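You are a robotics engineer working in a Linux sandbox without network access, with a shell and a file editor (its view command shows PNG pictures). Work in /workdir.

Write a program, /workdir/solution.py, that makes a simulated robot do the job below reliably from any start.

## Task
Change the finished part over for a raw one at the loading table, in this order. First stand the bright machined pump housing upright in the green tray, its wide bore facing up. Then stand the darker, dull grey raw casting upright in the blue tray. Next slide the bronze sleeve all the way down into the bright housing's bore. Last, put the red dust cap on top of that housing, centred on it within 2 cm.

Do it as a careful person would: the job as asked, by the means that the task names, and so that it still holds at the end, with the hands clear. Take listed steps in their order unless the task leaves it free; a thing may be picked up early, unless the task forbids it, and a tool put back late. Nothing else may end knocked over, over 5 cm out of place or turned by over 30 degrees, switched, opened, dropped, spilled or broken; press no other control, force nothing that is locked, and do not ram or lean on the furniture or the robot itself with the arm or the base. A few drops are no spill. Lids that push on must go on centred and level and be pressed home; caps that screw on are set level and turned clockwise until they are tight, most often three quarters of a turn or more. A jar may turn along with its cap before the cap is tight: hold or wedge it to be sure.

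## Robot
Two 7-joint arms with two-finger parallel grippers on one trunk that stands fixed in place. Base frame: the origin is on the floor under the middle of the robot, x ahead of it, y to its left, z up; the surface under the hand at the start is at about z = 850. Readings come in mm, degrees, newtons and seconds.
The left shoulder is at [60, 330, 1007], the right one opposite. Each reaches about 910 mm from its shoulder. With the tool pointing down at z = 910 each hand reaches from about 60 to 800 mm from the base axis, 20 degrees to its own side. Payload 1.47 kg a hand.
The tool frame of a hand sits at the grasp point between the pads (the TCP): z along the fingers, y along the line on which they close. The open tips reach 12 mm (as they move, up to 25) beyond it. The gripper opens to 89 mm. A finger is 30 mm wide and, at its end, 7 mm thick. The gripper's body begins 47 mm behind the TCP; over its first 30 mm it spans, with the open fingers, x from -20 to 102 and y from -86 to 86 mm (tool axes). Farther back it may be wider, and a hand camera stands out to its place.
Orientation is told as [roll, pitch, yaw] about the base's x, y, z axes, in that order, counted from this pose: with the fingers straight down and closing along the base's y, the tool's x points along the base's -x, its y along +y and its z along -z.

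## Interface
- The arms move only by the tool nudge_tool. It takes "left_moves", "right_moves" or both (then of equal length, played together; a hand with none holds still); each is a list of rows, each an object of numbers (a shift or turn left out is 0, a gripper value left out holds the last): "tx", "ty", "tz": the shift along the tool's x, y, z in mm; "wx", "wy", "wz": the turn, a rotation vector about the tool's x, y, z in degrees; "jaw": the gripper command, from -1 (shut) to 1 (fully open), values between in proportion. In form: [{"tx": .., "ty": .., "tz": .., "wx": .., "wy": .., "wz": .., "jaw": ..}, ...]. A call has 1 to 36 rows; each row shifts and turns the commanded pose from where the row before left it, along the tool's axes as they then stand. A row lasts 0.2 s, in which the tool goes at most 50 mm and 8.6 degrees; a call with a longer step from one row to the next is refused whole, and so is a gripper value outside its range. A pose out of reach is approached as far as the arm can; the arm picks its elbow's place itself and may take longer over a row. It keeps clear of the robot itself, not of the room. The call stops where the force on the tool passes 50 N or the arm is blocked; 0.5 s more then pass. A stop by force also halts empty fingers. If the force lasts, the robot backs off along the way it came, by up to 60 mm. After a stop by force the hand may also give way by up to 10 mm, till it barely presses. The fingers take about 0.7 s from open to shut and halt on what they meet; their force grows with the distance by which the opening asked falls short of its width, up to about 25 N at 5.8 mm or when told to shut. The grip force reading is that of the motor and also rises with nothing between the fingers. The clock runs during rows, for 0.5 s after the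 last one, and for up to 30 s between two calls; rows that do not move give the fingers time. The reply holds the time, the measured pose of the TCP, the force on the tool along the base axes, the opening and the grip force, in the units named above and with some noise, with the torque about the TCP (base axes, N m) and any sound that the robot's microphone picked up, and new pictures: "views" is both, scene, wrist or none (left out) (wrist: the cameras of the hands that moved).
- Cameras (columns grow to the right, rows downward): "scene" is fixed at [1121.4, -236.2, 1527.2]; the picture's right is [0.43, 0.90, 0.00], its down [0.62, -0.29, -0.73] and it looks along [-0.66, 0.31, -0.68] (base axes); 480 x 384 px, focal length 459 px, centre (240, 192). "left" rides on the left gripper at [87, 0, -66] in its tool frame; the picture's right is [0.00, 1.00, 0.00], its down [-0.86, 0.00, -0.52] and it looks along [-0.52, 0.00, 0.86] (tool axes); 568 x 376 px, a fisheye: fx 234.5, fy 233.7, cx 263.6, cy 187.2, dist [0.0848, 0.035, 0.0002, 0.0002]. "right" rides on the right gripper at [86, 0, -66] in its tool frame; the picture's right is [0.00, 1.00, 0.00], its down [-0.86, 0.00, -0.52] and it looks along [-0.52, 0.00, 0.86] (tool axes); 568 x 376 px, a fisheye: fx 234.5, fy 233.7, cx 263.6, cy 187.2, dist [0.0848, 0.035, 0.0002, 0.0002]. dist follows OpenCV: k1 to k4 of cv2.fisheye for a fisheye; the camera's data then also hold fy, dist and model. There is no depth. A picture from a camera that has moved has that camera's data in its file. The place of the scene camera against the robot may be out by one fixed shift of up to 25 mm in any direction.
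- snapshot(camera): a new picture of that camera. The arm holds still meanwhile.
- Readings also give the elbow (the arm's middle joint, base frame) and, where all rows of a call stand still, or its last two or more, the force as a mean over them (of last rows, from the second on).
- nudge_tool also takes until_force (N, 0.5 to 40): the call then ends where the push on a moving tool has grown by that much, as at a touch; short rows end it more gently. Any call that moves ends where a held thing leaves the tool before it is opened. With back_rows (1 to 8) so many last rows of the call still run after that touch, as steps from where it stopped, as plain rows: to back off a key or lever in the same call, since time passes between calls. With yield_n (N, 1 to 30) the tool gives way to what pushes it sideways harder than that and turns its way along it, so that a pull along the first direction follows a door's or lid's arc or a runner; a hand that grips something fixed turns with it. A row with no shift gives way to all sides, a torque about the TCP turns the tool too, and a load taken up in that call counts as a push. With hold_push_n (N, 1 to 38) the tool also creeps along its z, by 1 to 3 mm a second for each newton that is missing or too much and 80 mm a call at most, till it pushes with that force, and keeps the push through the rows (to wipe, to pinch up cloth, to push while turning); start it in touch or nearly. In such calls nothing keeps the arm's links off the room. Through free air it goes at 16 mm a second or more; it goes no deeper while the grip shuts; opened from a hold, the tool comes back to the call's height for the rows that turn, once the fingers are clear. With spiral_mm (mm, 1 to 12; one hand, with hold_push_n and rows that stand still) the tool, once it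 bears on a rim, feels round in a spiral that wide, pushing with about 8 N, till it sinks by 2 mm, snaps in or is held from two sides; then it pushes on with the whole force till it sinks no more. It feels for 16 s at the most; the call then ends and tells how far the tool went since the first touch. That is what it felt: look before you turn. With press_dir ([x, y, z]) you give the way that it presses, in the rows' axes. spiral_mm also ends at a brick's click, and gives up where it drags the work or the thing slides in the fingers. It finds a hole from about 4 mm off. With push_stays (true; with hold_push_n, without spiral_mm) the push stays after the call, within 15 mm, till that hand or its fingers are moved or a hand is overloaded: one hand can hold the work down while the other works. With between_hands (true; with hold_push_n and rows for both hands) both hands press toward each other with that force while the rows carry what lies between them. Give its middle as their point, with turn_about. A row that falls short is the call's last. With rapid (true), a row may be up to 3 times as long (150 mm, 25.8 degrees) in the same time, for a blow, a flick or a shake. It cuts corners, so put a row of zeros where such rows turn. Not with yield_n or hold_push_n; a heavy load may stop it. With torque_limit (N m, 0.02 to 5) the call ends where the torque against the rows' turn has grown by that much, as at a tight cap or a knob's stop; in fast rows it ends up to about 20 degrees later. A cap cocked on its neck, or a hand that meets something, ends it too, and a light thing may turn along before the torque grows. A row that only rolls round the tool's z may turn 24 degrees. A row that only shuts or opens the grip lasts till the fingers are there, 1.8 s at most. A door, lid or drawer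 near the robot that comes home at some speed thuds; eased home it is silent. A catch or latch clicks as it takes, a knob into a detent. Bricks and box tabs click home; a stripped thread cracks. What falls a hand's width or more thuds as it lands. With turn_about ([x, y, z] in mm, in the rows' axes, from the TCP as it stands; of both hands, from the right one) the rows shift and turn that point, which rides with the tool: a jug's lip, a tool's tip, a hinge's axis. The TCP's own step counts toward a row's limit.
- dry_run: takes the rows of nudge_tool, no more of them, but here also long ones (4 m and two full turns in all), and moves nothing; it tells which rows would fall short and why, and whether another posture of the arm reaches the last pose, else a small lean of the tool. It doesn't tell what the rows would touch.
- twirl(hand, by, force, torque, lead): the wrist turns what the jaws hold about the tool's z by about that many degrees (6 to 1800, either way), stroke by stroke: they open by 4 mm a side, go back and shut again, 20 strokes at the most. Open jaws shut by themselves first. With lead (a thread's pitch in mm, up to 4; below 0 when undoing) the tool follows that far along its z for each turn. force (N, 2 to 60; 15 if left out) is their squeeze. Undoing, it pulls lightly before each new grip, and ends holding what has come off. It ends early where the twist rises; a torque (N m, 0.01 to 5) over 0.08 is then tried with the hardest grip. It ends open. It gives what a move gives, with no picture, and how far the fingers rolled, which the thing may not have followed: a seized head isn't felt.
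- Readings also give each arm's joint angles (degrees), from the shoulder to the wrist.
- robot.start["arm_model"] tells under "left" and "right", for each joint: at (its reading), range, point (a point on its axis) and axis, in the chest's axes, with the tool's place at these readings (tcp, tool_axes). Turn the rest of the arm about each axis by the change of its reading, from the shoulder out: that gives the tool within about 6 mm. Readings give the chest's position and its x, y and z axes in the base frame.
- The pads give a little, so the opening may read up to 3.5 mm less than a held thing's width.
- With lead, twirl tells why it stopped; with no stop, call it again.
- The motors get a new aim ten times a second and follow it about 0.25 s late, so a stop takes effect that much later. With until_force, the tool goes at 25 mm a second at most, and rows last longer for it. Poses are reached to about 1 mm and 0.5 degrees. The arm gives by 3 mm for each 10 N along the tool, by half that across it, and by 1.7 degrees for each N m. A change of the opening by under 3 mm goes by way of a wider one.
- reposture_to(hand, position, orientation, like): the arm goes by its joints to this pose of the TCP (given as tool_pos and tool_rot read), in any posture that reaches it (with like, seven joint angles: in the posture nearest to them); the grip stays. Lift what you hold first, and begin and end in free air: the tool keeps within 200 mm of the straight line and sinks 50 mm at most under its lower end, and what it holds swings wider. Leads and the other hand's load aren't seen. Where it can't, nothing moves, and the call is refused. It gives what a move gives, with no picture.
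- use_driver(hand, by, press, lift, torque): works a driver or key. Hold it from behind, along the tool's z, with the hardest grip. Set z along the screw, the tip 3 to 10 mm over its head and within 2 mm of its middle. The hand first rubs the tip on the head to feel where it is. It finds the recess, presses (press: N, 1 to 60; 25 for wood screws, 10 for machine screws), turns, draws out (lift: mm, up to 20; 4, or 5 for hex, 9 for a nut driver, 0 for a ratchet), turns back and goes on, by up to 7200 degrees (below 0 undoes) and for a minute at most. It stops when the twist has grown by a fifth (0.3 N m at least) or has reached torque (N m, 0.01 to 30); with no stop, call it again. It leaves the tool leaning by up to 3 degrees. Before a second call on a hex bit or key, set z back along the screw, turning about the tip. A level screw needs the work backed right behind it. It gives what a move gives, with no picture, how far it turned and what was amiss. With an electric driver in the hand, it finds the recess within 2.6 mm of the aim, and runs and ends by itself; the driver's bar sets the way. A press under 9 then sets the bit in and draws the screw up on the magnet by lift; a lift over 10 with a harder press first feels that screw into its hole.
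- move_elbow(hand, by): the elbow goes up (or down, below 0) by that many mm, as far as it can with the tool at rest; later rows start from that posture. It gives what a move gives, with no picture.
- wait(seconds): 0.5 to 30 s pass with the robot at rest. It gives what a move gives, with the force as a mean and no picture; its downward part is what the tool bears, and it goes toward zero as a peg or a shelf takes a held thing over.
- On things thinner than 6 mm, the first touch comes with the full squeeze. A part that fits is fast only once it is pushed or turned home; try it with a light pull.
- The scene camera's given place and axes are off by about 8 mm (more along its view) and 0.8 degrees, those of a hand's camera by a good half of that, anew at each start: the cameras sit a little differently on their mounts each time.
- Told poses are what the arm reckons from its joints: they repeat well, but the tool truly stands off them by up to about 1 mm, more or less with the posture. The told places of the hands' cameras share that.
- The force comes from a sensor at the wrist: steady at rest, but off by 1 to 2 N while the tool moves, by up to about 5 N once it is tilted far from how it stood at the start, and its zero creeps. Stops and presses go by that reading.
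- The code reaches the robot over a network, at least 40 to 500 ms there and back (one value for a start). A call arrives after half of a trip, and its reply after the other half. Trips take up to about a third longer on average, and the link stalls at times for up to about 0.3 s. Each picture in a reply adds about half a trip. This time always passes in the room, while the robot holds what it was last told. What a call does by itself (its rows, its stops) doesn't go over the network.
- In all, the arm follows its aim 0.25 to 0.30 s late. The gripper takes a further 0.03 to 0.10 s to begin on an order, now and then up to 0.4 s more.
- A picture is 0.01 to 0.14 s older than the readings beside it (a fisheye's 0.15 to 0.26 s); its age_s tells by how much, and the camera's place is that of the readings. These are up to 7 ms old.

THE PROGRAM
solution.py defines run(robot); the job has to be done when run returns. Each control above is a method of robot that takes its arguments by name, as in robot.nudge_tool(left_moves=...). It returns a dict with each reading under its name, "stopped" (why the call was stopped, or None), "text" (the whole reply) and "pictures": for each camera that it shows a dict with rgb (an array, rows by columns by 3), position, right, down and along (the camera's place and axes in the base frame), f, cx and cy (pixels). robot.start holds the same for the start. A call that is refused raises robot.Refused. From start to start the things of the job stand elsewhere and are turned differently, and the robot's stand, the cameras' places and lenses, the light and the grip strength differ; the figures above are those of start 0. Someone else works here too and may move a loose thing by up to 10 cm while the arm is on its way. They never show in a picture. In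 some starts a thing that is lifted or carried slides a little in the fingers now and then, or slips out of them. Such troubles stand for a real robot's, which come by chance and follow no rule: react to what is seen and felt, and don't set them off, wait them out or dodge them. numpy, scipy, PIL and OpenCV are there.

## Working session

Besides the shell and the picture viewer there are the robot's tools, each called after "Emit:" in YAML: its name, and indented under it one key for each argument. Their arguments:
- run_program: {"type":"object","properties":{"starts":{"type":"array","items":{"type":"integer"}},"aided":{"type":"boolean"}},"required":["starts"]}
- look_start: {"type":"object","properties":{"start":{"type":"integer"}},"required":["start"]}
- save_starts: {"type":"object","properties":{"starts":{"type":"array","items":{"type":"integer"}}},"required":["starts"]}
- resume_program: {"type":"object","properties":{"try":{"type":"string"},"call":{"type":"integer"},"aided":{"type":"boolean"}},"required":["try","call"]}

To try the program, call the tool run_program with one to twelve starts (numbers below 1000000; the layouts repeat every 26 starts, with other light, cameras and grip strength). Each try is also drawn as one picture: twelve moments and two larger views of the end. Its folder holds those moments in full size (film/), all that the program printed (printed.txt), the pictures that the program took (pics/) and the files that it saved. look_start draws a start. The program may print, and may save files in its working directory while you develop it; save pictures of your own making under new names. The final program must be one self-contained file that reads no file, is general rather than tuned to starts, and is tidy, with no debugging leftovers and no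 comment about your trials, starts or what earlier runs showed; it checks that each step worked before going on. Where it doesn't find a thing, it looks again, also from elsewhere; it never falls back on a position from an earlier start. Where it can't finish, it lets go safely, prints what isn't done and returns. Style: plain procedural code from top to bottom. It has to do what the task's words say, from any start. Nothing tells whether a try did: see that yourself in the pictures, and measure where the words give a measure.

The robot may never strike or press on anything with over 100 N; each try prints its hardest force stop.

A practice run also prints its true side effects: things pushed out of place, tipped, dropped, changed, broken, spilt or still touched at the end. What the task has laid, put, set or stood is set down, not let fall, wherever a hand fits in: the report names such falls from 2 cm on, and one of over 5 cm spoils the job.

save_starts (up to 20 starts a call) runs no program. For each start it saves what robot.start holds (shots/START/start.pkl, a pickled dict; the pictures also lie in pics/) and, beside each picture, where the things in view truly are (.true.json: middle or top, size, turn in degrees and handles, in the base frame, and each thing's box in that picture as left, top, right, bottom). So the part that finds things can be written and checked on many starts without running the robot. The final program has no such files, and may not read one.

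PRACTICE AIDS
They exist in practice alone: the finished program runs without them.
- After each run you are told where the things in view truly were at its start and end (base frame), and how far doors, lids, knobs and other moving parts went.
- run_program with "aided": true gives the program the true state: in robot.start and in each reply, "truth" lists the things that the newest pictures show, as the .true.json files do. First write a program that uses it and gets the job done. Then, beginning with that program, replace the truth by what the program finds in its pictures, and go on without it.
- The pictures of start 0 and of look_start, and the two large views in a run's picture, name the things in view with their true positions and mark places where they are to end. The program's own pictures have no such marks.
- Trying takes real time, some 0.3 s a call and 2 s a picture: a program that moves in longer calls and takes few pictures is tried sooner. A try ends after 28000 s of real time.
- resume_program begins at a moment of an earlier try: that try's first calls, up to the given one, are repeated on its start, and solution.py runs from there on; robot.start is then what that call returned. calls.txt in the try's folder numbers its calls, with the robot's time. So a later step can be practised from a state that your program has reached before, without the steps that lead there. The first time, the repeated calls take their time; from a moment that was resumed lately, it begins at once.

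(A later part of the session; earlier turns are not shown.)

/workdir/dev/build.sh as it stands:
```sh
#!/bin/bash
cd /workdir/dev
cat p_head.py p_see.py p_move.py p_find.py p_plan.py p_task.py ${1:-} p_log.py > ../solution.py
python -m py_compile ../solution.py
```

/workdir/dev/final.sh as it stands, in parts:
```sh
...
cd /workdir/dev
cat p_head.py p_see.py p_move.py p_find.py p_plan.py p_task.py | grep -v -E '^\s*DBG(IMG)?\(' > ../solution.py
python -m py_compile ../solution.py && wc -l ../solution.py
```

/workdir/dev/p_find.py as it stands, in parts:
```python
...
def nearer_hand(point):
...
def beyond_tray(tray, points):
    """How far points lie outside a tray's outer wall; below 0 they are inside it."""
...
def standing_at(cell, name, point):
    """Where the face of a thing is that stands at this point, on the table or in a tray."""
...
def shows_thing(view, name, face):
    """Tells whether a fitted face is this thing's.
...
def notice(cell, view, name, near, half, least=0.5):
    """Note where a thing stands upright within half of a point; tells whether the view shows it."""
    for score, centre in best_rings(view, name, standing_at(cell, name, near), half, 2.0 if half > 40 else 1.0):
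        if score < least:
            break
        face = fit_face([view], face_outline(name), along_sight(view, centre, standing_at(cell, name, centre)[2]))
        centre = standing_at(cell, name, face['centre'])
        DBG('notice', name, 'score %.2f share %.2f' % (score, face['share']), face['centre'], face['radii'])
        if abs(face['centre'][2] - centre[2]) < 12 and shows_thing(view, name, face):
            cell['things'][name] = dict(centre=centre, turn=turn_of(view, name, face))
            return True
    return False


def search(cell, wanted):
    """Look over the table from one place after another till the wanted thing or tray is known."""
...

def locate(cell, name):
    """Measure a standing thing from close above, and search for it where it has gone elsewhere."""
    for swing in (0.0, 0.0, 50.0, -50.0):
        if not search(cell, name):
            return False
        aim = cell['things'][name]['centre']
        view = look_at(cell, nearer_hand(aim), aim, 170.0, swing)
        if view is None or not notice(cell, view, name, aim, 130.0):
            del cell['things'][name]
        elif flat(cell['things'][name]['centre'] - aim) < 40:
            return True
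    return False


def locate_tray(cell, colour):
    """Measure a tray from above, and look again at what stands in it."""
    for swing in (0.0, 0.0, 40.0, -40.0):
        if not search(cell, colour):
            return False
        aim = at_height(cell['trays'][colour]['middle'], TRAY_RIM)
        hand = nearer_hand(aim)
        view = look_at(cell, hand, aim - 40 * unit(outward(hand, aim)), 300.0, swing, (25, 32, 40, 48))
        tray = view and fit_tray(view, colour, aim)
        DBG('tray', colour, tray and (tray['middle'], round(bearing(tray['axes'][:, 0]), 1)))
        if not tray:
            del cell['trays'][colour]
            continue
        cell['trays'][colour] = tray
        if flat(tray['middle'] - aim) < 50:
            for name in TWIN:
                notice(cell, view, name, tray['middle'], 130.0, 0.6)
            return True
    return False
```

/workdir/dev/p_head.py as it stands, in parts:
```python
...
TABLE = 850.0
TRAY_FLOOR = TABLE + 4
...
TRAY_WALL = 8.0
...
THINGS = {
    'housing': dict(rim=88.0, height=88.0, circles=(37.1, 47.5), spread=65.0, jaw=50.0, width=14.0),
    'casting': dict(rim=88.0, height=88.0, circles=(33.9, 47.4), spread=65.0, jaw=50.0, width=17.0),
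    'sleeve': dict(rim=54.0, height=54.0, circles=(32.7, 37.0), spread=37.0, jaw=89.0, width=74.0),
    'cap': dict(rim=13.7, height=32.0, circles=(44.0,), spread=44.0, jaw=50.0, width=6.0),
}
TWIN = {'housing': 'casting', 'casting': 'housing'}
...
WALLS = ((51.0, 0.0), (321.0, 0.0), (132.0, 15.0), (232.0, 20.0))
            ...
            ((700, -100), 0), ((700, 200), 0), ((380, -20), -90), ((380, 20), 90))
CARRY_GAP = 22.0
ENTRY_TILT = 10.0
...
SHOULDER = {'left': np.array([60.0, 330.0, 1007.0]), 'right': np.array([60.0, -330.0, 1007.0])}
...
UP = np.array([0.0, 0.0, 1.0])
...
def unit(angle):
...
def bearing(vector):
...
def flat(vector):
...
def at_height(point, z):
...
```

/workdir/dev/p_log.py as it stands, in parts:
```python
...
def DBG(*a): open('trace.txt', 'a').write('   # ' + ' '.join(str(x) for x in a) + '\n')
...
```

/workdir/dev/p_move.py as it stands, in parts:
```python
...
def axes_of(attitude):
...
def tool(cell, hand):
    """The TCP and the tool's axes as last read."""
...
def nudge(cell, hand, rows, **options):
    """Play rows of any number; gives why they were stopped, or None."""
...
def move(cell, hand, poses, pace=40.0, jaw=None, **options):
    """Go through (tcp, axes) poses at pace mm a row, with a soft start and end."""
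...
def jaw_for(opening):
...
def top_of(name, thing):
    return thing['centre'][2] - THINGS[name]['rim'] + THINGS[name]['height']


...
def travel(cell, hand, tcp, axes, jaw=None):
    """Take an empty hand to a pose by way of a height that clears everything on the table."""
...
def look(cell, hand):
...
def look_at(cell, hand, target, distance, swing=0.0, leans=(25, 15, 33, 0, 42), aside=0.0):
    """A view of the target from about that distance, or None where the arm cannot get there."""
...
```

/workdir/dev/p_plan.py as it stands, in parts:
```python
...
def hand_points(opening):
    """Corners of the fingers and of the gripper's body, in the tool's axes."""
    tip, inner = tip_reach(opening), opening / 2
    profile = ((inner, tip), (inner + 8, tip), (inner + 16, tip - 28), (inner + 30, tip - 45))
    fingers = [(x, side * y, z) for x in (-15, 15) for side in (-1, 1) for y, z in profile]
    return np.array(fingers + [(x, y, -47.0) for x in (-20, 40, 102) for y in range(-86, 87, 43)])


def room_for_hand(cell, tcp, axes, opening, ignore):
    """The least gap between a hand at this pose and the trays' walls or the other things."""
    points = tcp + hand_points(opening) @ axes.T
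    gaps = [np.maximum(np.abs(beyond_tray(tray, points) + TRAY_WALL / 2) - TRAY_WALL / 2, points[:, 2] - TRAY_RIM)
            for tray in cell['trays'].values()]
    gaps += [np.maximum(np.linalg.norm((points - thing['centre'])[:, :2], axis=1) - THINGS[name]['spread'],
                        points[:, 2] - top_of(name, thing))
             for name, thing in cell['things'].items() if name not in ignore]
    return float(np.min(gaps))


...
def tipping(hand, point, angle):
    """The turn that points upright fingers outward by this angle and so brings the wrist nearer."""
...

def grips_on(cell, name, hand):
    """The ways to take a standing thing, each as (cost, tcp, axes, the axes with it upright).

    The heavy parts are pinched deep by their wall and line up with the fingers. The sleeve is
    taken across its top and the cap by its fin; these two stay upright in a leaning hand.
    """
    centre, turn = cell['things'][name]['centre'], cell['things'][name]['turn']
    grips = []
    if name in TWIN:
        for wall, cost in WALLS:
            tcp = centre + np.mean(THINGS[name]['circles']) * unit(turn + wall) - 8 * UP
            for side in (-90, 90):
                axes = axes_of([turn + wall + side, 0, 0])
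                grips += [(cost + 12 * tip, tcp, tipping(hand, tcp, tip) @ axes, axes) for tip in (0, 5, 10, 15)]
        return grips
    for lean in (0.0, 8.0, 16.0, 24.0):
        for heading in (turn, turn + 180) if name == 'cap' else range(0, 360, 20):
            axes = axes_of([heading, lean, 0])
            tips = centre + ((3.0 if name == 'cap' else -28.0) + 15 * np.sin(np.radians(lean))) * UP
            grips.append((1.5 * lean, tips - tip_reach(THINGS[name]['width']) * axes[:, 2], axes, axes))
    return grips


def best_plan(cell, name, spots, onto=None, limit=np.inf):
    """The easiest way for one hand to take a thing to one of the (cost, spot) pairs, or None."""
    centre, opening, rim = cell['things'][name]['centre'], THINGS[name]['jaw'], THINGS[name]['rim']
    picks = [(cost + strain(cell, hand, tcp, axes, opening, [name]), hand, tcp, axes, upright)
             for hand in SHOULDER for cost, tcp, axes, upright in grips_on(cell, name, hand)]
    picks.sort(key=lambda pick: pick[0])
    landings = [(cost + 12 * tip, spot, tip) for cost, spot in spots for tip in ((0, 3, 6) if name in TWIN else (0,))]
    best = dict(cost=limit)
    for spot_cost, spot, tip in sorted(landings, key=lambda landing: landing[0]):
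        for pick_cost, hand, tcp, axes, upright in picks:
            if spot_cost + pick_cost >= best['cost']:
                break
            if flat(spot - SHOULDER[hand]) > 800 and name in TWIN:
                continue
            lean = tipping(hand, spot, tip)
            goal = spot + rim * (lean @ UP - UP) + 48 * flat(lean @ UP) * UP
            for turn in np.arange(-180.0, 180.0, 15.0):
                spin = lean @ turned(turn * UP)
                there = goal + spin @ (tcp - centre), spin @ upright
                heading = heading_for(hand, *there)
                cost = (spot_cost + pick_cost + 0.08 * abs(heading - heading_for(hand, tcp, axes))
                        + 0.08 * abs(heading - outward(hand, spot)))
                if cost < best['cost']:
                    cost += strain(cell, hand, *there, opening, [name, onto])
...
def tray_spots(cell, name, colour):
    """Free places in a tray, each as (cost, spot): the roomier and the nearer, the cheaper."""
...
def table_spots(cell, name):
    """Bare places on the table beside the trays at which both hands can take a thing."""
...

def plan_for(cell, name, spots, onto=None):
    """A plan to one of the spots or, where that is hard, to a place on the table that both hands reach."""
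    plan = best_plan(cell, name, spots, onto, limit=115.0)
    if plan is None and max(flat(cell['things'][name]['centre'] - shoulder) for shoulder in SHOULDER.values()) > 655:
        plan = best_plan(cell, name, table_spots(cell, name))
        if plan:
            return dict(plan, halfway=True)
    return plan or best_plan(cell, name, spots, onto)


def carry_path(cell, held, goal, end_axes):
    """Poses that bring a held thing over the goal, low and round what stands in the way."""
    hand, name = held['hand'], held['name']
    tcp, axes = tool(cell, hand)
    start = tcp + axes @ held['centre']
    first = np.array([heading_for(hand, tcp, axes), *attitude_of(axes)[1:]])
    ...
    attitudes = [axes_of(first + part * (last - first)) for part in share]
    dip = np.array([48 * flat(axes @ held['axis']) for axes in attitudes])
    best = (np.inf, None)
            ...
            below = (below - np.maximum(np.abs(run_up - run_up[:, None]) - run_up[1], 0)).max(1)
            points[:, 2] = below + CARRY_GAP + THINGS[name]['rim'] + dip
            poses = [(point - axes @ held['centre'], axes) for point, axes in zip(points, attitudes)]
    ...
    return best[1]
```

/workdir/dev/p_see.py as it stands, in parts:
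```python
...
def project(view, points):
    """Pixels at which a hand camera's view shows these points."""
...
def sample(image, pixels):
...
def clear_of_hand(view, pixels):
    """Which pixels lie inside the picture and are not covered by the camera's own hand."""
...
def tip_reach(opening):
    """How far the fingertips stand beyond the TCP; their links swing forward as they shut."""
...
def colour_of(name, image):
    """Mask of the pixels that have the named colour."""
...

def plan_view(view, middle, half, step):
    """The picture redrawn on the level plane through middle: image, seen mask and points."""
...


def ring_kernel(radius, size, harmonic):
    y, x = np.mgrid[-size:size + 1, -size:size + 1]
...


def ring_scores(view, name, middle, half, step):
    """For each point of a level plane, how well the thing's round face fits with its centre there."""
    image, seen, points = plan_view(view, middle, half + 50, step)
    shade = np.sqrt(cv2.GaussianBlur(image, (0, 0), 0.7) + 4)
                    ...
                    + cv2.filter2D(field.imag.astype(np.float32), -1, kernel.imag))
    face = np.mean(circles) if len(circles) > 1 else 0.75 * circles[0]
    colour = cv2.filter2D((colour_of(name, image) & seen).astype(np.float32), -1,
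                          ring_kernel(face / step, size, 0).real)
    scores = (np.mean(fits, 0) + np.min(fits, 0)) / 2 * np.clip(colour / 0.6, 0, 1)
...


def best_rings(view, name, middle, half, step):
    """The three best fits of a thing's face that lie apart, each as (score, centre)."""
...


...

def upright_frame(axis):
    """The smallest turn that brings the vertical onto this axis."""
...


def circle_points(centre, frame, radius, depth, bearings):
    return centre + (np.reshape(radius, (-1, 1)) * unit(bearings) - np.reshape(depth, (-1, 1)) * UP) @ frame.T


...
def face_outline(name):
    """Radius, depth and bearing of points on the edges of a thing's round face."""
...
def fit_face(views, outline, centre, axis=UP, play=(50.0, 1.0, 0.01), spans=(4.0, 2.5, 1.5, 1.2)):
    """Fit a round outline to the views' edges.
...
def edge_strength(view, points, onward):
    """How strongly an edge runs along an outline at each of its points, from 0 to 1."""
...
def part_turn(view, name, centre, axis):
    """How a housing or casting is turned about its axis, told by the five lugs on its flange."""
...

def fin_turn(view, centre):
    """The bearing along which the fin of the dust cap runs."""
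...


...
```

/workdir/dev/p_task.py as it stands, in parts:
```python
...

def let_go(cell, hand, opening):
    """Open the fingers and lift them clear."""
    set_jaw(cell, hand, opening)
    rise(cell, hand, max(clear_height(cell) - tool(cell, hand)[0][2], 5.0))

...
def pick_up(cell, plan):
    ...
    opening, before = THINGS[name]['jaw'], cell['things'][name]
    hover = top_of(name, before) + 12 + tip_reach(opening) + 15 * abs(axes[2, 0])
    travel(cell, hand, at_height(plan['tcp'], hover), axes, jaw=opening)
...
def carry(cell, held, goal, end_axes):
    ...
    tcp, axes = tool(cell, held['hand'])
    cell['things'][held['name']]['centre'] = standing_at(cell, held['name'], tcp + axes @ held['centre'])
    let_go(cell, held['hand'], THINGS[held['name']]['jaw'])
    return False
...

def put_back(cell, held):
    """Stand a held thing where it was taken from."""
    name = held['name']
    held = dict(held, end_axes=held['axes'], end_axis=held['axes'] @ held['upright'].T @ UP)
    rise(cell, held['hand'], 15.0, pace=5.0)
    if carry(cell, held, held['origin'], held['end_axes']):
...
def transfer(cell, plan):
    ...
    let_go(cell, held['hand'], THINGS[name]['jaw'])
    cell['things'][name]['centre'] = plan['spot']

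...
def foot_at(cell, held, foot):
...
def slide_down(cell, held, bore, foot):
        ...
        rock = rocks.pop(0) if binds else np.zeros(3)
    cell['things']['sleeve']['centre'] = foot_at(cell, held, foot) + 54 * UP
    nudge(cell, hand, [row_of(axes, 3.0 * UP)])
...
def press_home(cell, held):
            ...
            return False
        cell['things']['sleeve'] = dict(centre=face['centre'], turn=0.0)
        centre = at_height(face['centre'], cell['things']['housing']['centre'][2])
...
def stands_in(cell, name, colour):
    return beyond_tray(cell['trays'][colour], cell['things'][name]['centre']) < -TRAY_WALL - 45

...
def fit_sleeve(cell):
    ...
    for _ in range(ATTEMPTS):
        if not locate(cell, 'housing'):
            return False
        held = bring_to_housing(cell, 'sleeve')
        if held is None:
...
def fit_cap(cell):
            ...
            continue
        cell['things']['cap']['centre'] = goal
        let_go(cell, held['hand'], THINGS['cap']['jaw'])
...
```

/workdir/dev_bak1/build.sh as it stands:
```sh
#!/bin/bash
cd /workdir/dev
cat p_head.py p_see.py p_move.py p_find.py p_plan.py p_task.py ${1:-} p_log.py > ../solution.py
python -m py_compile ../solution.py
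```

View /tmp/a.png

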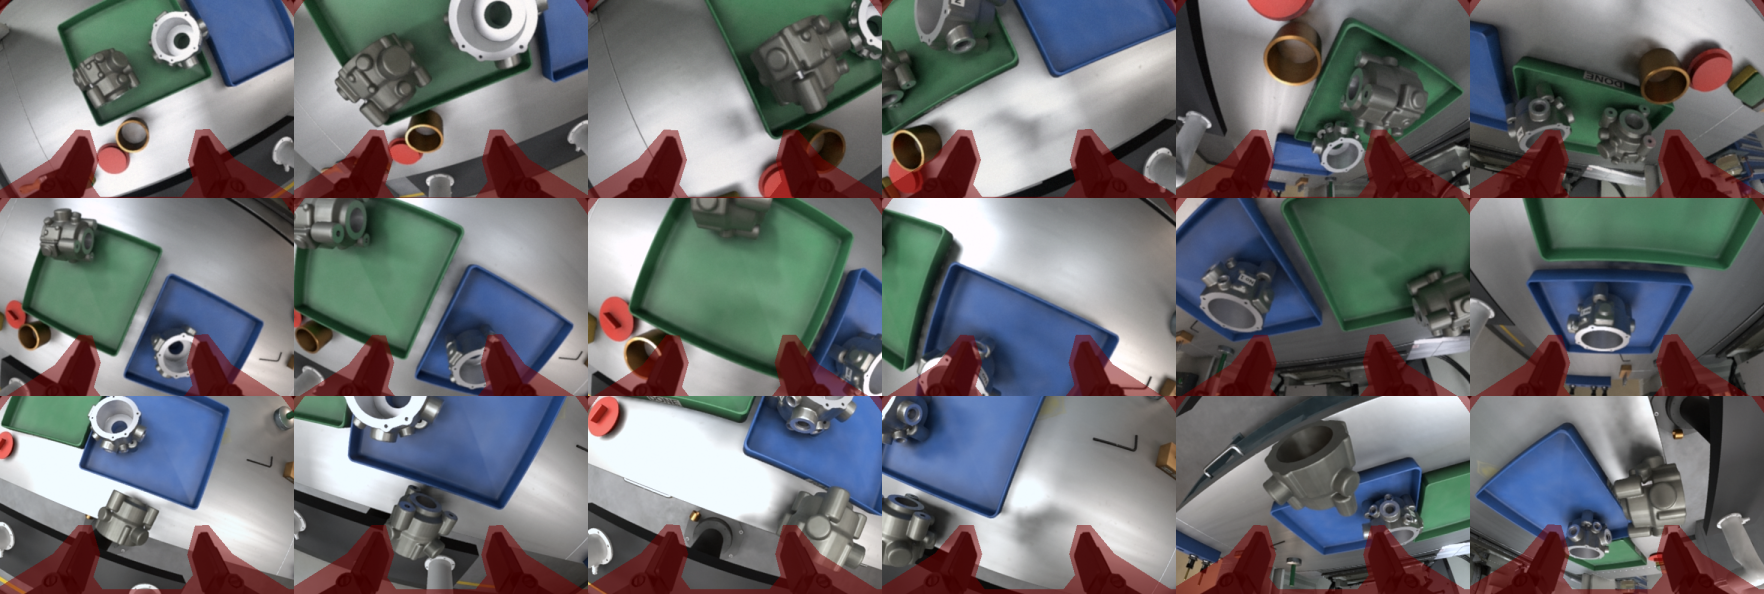

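```bash
cd /workdir/dev && cat > ed.py <<'E'
def sub(f, a, b):
    s = open(f).read(); assert s.count(a) == 1, (f, a[:60], s.count(a)); open(f, 'w').write(s.replace(a, b))
def cut(f, a, b, new):
    s = open(f).read(); i = s.index(a); j = s.index(b, i) if b else len(s); open(f, 'w').write(s[:i] + new + s[j:])
E
python - <<'E'
from ed import *
# ---- pictures
cut('p_see.py', 'def plan_view', 'def ring_kernel', '''def plan_view(view, middle, half, step, axis=UP):
    """The picture redrawn on the plane through middle that is square to the axis: image, seen mask, points."""
    ticks = np.arange(-half, half + step / 2, step)
    points = middle + np.stack(np.meshgrid(ticks, ticks), -1) @ upright_frame(axis)[:, :2].T
    pixels = project(view, points)
    return sample(view['image'], pixels), clear_of_hand(view, pixels), points


''')
sub('p_see.py', '''def ring_scores(view, name, middle, half, step):
    """For each point of a level plane, how well the thing's round face fits with its centre there."""
    image, seen, points = plan_view(view, middle, half + 50, step)''', '''def ring_scores(view, name, middle, half, step, axis):
    """For each point of a plane, how well the thing's round face fits with its centre there."""
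    image, seen, points = plan_view(view, middle, half + 50, step, axis)''')
sub('p_see.py', '''def best_rings(view, name, middle, half, step):''', '''def best_rings(view, name, middle, half, step, axis=UP):''')
sub('p_see.py', '''ring_scores(view, name, middle, half, step)
''', '''ring_scores(view, name, middle, half, step, axis)
''')
s = open('p_see.py').read()
i = s.index('def upright_frame'); j = s.index('def circle_points')
uf = s[i:j]; open('p_see.py', 'w').write(s[:i] + s[j:])
open('p_head.py', 'a').write('\n\n' + uf.rstrip() + '\n')
cut('p_see.py', 'def fin_turn', None, '''def fin_turn(view, centre, axis):
    """The bearing along which the fin of the dust cap runs."""
    turns = np.arange(0.0, 180.0, 2.0)
    along, across = (unit(turns + angle)[:, None] @ upright_frame(axis).T for angle in (0, 90))
    top = THINGS['cap']['height'] - THINGS['cap']['rim']
    stations = np.linspace(-16, 16, 9)[None, :, None]
    scores = np.zeros(len(turns))
    for side in (-3.0, -1.5, 1.5, 3.0):
        for height in (0.0, top - 1.5):
            points = centre + stations * along + side * across + height * axis
            scores += edge_strength(view, points, points + along).mean(1)
    return float(turns[scores.argmax()])


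def turn_of(view, name, face):
    if name in TWIN:
        return part_turn(view, name, face['centre'], face['axis'])
    return fin_turn(view, face['centre'], face['axis']) if name == 'cap' else 0.0


def circle_poses(origin, points):
    """The two (offset, axis) of a circle of radius 1 seen from origin through these points, if there is one."""
    rays = (points - origin) / np.linalg.norm(points - origin, axis=1, keepdims=True)
    upper = np.triu_indices(3)
    cone = np.zeros((3, 3))
    cone[upper] = np.linalg.svd(rays[:, upper[0]] * rays[:, upper[1]], full_matrices=False)[2][-1]
    cone = -np.sign(np.linalg.det(cone + cone.T)) * (cone + cone.T)
    (low, middle, high), vectors = np.linalg.eigh(cone)
    misses = (rays @ cone * rays).sum(1) / np.linalg.norm(rays @ cone, axis=1)
    if middle <= 0 or np.abs(misses).mean() > 0.005:
        return []
    onward = vectors[:, 0] * np.sign(vectors[:, 0] @ rays[0]) * np.sqrt((middle - low) / (high - low))
    aside = vectors[:, 2] * np.sqrt((high - middle) / (high - low))
    return [((high * onward + side * low * aside) / np.sqrt(-low * high), -onward - side * aside) for side in (-1, 1)]


def face_guesses(view, name, near):
    """Guesses at (centre, axis) of a thing's face at any tilt, from the oval arcs that the view shows."""
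    image, seen, points = plan_view(view, near, 260.0, 1.2)
    shade = np.clip(14 * np.sqrt(cv2.GaussianBlur(image, (0, 0), 1.0) + 4), 0, 255).astype(np.uint8)
    edges = cv2.Canny(shade, 12, 30, L2gradient=True) * seen
    guesses = []
    for contour in cv2.findContours(edges, cv2.RETR_LIST, cv2.CHAIN_APPROX_NONE)[0]:
        chain = points[contour[:, 0, 1], contour[:, 0, 0]]
        for length in (70, 110, 160):
            for first in range(0, len(chain) - length, 15):
                guesses += [(view['position'] + radius * offset, axis) for radius in THINGS[name]['circles']
                            for offset, axis in circle_poses(view['position'], chain[first:first + length])]
    return [(centre, axis) for centre, axis in guesses if TABLE < centre[2] < TABLE + 170 and axis[2] > -0.2]


def facing(views, centre, axis):
    """The views toward which a face is turned, the most frontal one first."""
    cosines = [(view['position'] - centre) @ axis / np.linalg.norm(view['position'] - centre) for view in views]
    return [views[index] for index in np.argsort(cosines)[::-1] if cosines[index] > 0.3]


def support(views, name, centre, axis):
    """How well the edges and colours in these views bear out a thing's face at this place."""
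    radius, depth, bearings = face_outline(name)
    frame = upright_frame(axis)
    edge, onward = (circle_points(centre, frame, radius, depth, bearings + ahead) for ahead in (0.0, 1.0))
    face = circle_points(centre, frame, face_radius(name), 0.0, bearings)
    return sum(max(edge_strength(view, edge, onward).mean(), 0.0) ** 2
               * colour_of(name, sample(view['image'], project(view, face))).mean()
               for view in facing(views, centre, axis))


def tilted_faces(views, name, near):
    """Faces at any tilt and height that fit a thing in several views, the best borne out first."""
    faces = []
    for view in views:
        guesses = sorted(face_guesses(view, name, near), key=lambda guess: -support(views, name, *guess))
        for centre, axis in guesses[:8]:
            face = fit_face([view], face_outline(name), centre, axis, (50, 50, 20))
            shown = facing(views, face['centre'], face['axis'])
            if len(shown) > 1:
                faces.append(fit_face(shown, face_outline(name), face['centre'], face['axis'], (50, 20, 10)))
    return sorted(faces, key=lambda face: -support(views, name, face['centre'], face['axis']))
''')
sub('p_see.py', '''    face = np.mean(circles) if len(circles) > 1 else 0.75 * circles[0]
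''', '')
sub('p_see.py', 'ring_kernel(face / step, size, 0)', 'ring_kernel(face_radius(name) / step, size, 0)')
sub('p_see.py', 'def ring_scores', '''def face_radius(name):
    """A radius at which the thing's face shows its own colour all round."""
    circles = THINGS[name]['circles']
    return np.mean(circles) if len(circles) > 1 else 0.75 * circles[0]


def ring_scores''')
# ---- arms
sub('p_move.py', '''    return thing['centre'][2] - THINGS[name]['rim'] + THINGS[name]['height']''',
 '''    return thing['centre'][2] - THINGS[name]['rim'] + THINGS[name]['height'] + 48 * flat(thing['axis'])''')
# ---- finding
sub('p_find.py', "dict(centre=centre, turn=turn_of(view, name, face))", "dict(centre=centre, axis=UP, turn=turn_of(view, name, face))")
cut('p_find.py', 'def locate(', 'def locate_tray', '''def stands_level(view, name, thing):
    """Tells whether a close view shows a thing's face at the height and tilt that it has when it stands."""
    face = fit_face([view], face_outline(name), thing['centre'], play=(50, 8, 0.01 if name == 'cap' else 5))
    DBG('level', name, face['centre'] - thing['centre'], np.degrees(face['axis'][:2]))
    return abs(face['centre'][2] - thing['centre'][2]) < 5 and flat(face['axis']) < 0.07


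def locate_fallen(cell, name):
    """Find a thing near its last place that leans, lies or stands on something, from views all round."""
    near = at_height(cell['things'][name]['centre'], TABLE + 60)
    views = [look_at(cell, nearer_hand(near), near, 260.0, swing, leans) for swing, leans in FALLEN_VIEWS]
    views = [view for view in views if view]
    for face in tilted_faces(views, name, near)[:12]:
        shown = facing(views, face['centre'], face['axis'])
        DBG('fallen', name, face['centre'], np.degrees(np.arccos(face['axis'][2])), '%.2f' % face['share'], face['radii'], len(shown))
        if shown and shows_thing(shown[0], name, face):
            cell['things'][name] = dict(centre=face['centre'], axis=face['axis'], turn=turn_of(shown[0], name, face))
            return True
    return False


def locate(cell, name):
    """Measure a thing from close above, and search for it where it has gone elsewhere."""
    for swing in (0.0, 0.0, 50.0, -50.0):
        if not search(cell, name):
            return False
        before = cell['things'][name]
        view = look_at(cell, nearer_hand(before['centre']), before['centre'], 170.0, swing)
        if view and notice(cell, view, name, before['centre'], 130.0):
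            if flat(cell['things'][name]['centre'] - before['centre']) > 40:
                continue
            if stands_level(view, name, cell['things'][name]):
                return True
        cell['things'][name] = before
        if locate_fallen(cell, name):
            return True
        del cell['things'][name]
    return False


''')
sub('p_head.py', 'CARRY_GAP =', '''FALLEN_VIEWS = ((0, (30, 40)), (0, (0, 10, 20)), (120, (-15, 0, 15)), (-120, (-15, 0, 15)))
CARRY_GAP =''')
# ---- planning
sub('p_plan.py', '''    return float(np.min(gaps))''', '''    return float(min(np.min(gaps), 2 * (points[:, 2].min() - TRAY_FLOOR)))''')
cut('p_plan.py', 'def grips_on', 'def best_plan', '''def grips_on(cell, name, hand):
    """The ways to take a thing, each as (cost, tcp, axes, the axes with it upright).

    The heavy parts are pinched deep by their wall and line up with the fingers. The sleeve is
    taken across its top and the cap by its fin; these two keep their tilt in a leaning hand.
    """
    thing = cell['things'][name]
    centre, turn, frame = thing['centre'], thing['turn'], upright_frame(thing['axis'])
    grips = []
    if name in TWIN:
        for wall, cost in WALLS:
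            tcp = centre + frame @ (face_radius(name) * unit(turn + wall) - 8 * UP)
            for side in (-90, 90):
                axes = axes_of([turn + wall + side, 0, 0])
                grips += [(cost + 12 * tip, tcp, tipping(hand, tcp, tip) @ frame @ axes, axes) for tip in (0, 5, 10, 15)]
        return grips
    for lean in (0.0, 8.0, 16.0, 24.0):
        for heading in (turn, turn + 180) if name == 'cap' else range(0, 360, 20):
            axes = axes_of([heading, lean, 0])
            tips = ((3.0 if name == 'cap' else -28.0) + 15 * np.sin(np.radians(lean))) * UP
            tcp = centre + frame @ (tips - tip_reach(THINGS[name]['width']) * axes[:, 2])
            grips.append((1.5 * lean, tcp, frame @ axes, axes))
    return grips


''')
sub('p_plan.py', '''    picks = [(cost + strain''', '''    frame = upright_frame(cell['things'][name]['axis'])
    picks = [(cost + strain''')
sub('p_plan.py', 'goal + spin @ (tcp - centre), spin @ upright', 'goal + spin @ frame.T @ (tcp - centre), spin @ upright')
# ---- handling
cut('p_task.py', '''    hover = top_of(name, before)''', '''        let_go(cell, hand, opening)
        return None
    tcp, axes = tool(cell, hand)
    held =''', '''    axis = before['axis']
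    over = THINGS[name]['height'] - THINGS[name]['rim'] + 12 + tip_reach(opening) + 15 * abs(axes[:, 0] @ axis)
    back = (over - (plan['tcp'] - before['centre']) @ axis) * axis
    travel(cell, hand, plan['tcp'] + back, axes, jaw=opening)
    view = look(cell, hand)
    face = fit_face([view], face_outline(name), best_rings(view, name, before['centre'], 20.0, 1.0, axis)[0][1], axis)
    moved = face['centre'] - before['centre']
    DBG('hover', name, moved, '%.2f' % face['share'])
    if face['share'] < 0.45 or np.linalg.norm(moved) > 8:
        return None
    moved -= (moved @ axis) * axis
    centre, tcp = before['centre'] + moved, plan['tcp'] + moved
    if move(cell, hand, [(tcp + back, axes), (tcp, axes)], pace=4.0, until_force=7.0):
        move(cell, hand, [(tcp + back, axes)], pace=10.0)
''')
sub('p_task.py', '''    cell['things'][held['name']]['centre'] = standing_at(cell, held['name'], tcp + axes @ held['centre'])
''', '''    cell['things'][held['name']].update(centre=tcp + axes @ held['centre'], axis=UP)
''')
sub('p_task.py', '''    cell['things'][name]['centre'] = plan['spot']''', '''    cell['things'][name].update(centre=plan['spot'], axis=UP)''')
sub('p_task.py', '''        put_back(cell, held)
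        return None
    return held
''', '''        put_back(cell, held)
        locate(cell, 'housing')
        return None
    return held
''')
sub('p_task.py', "dict(centre=face['centre'], turn=0.0)", "dict(centre=face['centre'], axis=UP, turn=0.0)")
sub('p_task.py', "cell['things']['sleeve']['centre'] = foot_at(cell, held, foot) + 54 * UP", "cell['things']['sleeve'].update(centre=foot_at(cell, held, foot) + 54 * UP, axis=UP)")
sub('p_task.py', "cell['things']['cap']['centre'] = goal", "cell['things']['cap'].update(centre=goal, axis=UP)")
sub('p_task.py', '''    return beyond_tray(cell['trays'][colour], cell['things'][name]['centre']) < -TRAY_WALL - 45''',
'''    """Tells whether a part stands upright on the floor of a tray."""
    thing = cell['things'][name]
    return (beyond_tray(cell['trays'][colour], thing['centre']) < -TRAY_WALL - 45 and flat(thing['axis']) < 0.05
            and thing['centre'][2] < TRAY_FLOOR + THINGS[name]['rim'] + 4)''')
s = open('p_task.py').read()
s = s.replace('''        if not locate(cell, 'housing'):
            return False
        held = bring''', '''        if 'housing' not in cell['things']:
            return False
        held = bring''')
open('p_task.py', 'w').write(s)
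E
sed -n '/^def pick_up/,/^def carry/p' p_task.py
```

```text
def pick_up(cell, plan):
    """Take a thing as planned and lift it a little; gives how it is held, or None."""
    name, hand, axes = plan['name'], plan['hand'], plan['axes']
    opening, before = THINGS[name]['jaw'], cell['things'][name]
    axis = before['axis']
    over = THINGS[name]['height'] - THINGS[name]['rim'] + 12 + tip_reach(opening) + 15 * abs(axes[:, 0] @ axis)
    back = (over - (plan['tcp'] - before['centre']) @ axis) * axis
    travel(cell, hand, plan['tcp'] + back, axes, jaw=opening)
    view = look(cell, hand)
    face = fit_face([view], face_outline(name), best_rings(view, name, before['centre'], 20.0, 1.0, axis)[0][1], axis)
    moved = face['centre'] - before['centre']
    DBG('hover', name, moved, '%.2f' % face['share'])
    if face['share'] < 0.45 or np.linalg.norm(moved) > 8:
        return None
    moved -= (moved @ axis) * axis
    centre, tcp = before['centre'] + moved, plan['tcp'] + moved
    if move(cell, hand, [(tcp + back, axes), (tcp, axes)], pace=4.0, until_force=7.0):
        move(cell, hand, [(tcp + back, axes)], pace=10.0)
        let_go(cell, hand, opening)
        return None
    tcp, axes = tool(cell, hand)
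    held = dict(plan, centre=axes.T @ (centre - tcp), axis=plan['upright'].T @ UP)
    if name == 'sleeve':
        held['centre'][1] = 0.0
    width = set_jaw(cell, hand, 0.0)
    if not -4.5 < width - THINGS[name]['width'] < (22 if name in TWIN else 3):
        let_go(cell, hand, opening)
        return None
    gripped = held['centre']
    if rise(cell, hand, 15.0, pace=5.0) or not still_held(cell, held):
        let_go(cell, hand, opening)
        return None
    if np.linalg.norm(held['centre'] - gripped) > 6:
        DBG('regrip')
        move(cell, hand, [(tcp, axes)], pace=2.5, until_force=2.0)
        let_go(cell, hand, opening)
        return None
    return held


def carry(cell, held, goal, end_axes):
```

```bash
cd /workdir/dev && python - <<'E'
from ed import *
sub('p_task.py', '''    held = dict(plan, centre=axes.T @ (centre - tcp), axis=plan['upright'].T @ UP)
''', '''    lined_up = upright_frame(axis) @ plan['upright']
    held = dict(plan, centre=lined_up.T @ (centre - tcp), axis=lined_up.T @ axis)
''')
sub('p_find.py', '''            cell['things'][name] = dict(centre=face['centre'], axis=face['axis'], turn=turn_of(shown[0], name, face))
''', '''            if name == 'sleeve' and lies(face) and face['axis'][0] < 0:
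                face = dict(centre=face['centre'] - 54 * face['axis'], axis=-face['axis'])
            cell['things'][name] = dict(centre=face['centre'], axis=face['axis'], turn=turn_of(shown[0], name, face))
''')
sub('p_find.py', 'def locate_fallen', '''def lies(thing):
    return thing['axis'][2] < 0.4


def locate_fallen''')
sub('p_find.py', '''    """Find a thing near its last place that leans, lies or stands on something, from views all round."""''',
'''    """Find a thing near its last place that leans, lies or stands on something, from views all round.

    Of a lying sleeve's two like ends, the one that points away from the robot counts as its face.
    """''')
sub('p_plan.py', '''        return grips
    for lean in''', '''        return grips
    if name == 'sleeve' and lies(thing):
        axes = axes_of([bearing(thing['axis']), 55.0, 0])
        return [(0.0, centre - 27 * thing['axis'], frame @ axes, axes)]
    for lean in''')
sub('p_plan.py', '''    return np.array(fingers + [(x, y, -47.0) for x in (-20, 40, 102) for y in range(-86, 87, 43)])''',
'''    body = [(x, y, -47.0) for x in (-20, 40, 102) for y in range(-86, 87, 43)]
    wrist = [(x, y, z) for x in (-50, 50) for y in (-50, 50) for z in (-120, -200)]
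    return np.array(fingers + body + wrist)''')
sub('p_plan.py', '''    """Corners of the fingers and of the gripper's body, in the tool's axes."""''', '''    """Corners of the fingers, the gripper's body and the wrist, in the tool's axes."""''')
cut('p_plan.py', 'def plan_for', 'def carry_path', '''def plan_for(cell, name, spots, onto=None):
    """A plan to one of the spots or, where that is hard, to a place from which it is easier."""
    thing = cell['things'][name]
    if lies(thing):
        plan = best_plan(cell, name, [spot for colour in cell['trays'] for spot in tray_spots(cell, name, colour)])
        return plan and dict(plan, halfway=True)
    plan = best_plan(cell, name, spots, onto, limit=115.0)
    if plan is None and max(flat(thing['centre'] - shoulder) for shoulder in SHOULDER.values()) > 655:
        plan = best_plan(cell, name, table_spots(cell, name))
        if plan:
            return dict(plan, halfway=True)
    return plan or best_plan(cell, name, spots, onto)


''')
sub('p_plan.py', '''    dip = np.array([48 * flat(axes @ held['axis']) for axes in attitudes])''',
 '''    hang = np.array([THINGS[name]['rim'] * (axes @ held['axis'])[2] + 48 * flat(axes @ held['axis']) for axes in attitudes])''')
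sub('p_plan.py', "below + CARRY_GAP + THINGS[name]['rim'] + dip", "below + CARRY_GAP + hang")
E
cat > x_inject.py <<'E'

_DROPS = {}
_carry = carry
def carry(cell, held, goal, end_axes):
    name, hand = held['name'], held['hand']
    if not _DROPS:
        rng = np.random.default_rng(int(abs(cell['robot'].start['left_tool_pos'][0]) * 10) + SEED)
        _DROPS.update(rng=rng, todo=list(WHICH))
    if name not in _DROPS['todo']: return _carry(cell, held, goal, end_axes)
    _DROPS['todo'].remove(name); rng = _DROPS['rng']
    poses = carry_path(cell, held, goal, end_axes)
    cs = np.array([p + a @ held['centre'] for p, a in poses])
    d = np.min([np.abs(beyond_tray(t, cs) + 4) for t in cell['trays'].values()], axis=0)
    ok = (d < (42 if name in TWIN else 30)) & (d > (10 if name in TWIN else 2))
    ok[:2] = False
    if not ok.any(): return _carry(cell, held, goal, end_axes)
    k = rng.choice(np.flatnonzero(ok))
    rows = []; real = cell['robot']
    class Cap:
        def nudge_tool(self, **kw): rows.extend(kw[hand + '_moves']); return cell['reply']
    cell['reply'] = dict(cell['reply'], stopped=None); cell['robot'] = Cap()
    move(cell, hand, poses[:min(k + 1, len(poses))], pace=22.0)
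    cell['robot'] = real
    rows[max(len(rows) - 2, 0)]['jaw'] = jaw_for(min(THINGS[name]['width'] + 8, 89))
    nudge(cell, hand, rows + [{'tz': 0.0}] * 3)
    DBG('dropped', name, cs[k], 'd', d[k])
    tcp, axes = tool(cell, held['hand'])
    cell['things'][held['name']].update(centre=tcp + axes @ held['centre'], axis=UP)
    let_go(cell, held['hand'], THINGS[held['name']]['jaw'])
    return False
E
(echo; echo "SEED = 1; WHICH = ('housing', 'casting', 'sleeve')"; cat x_inject.py) > /tmp/x.py; ./build.sh /tmp/x.py
```

```text
(no output)
```

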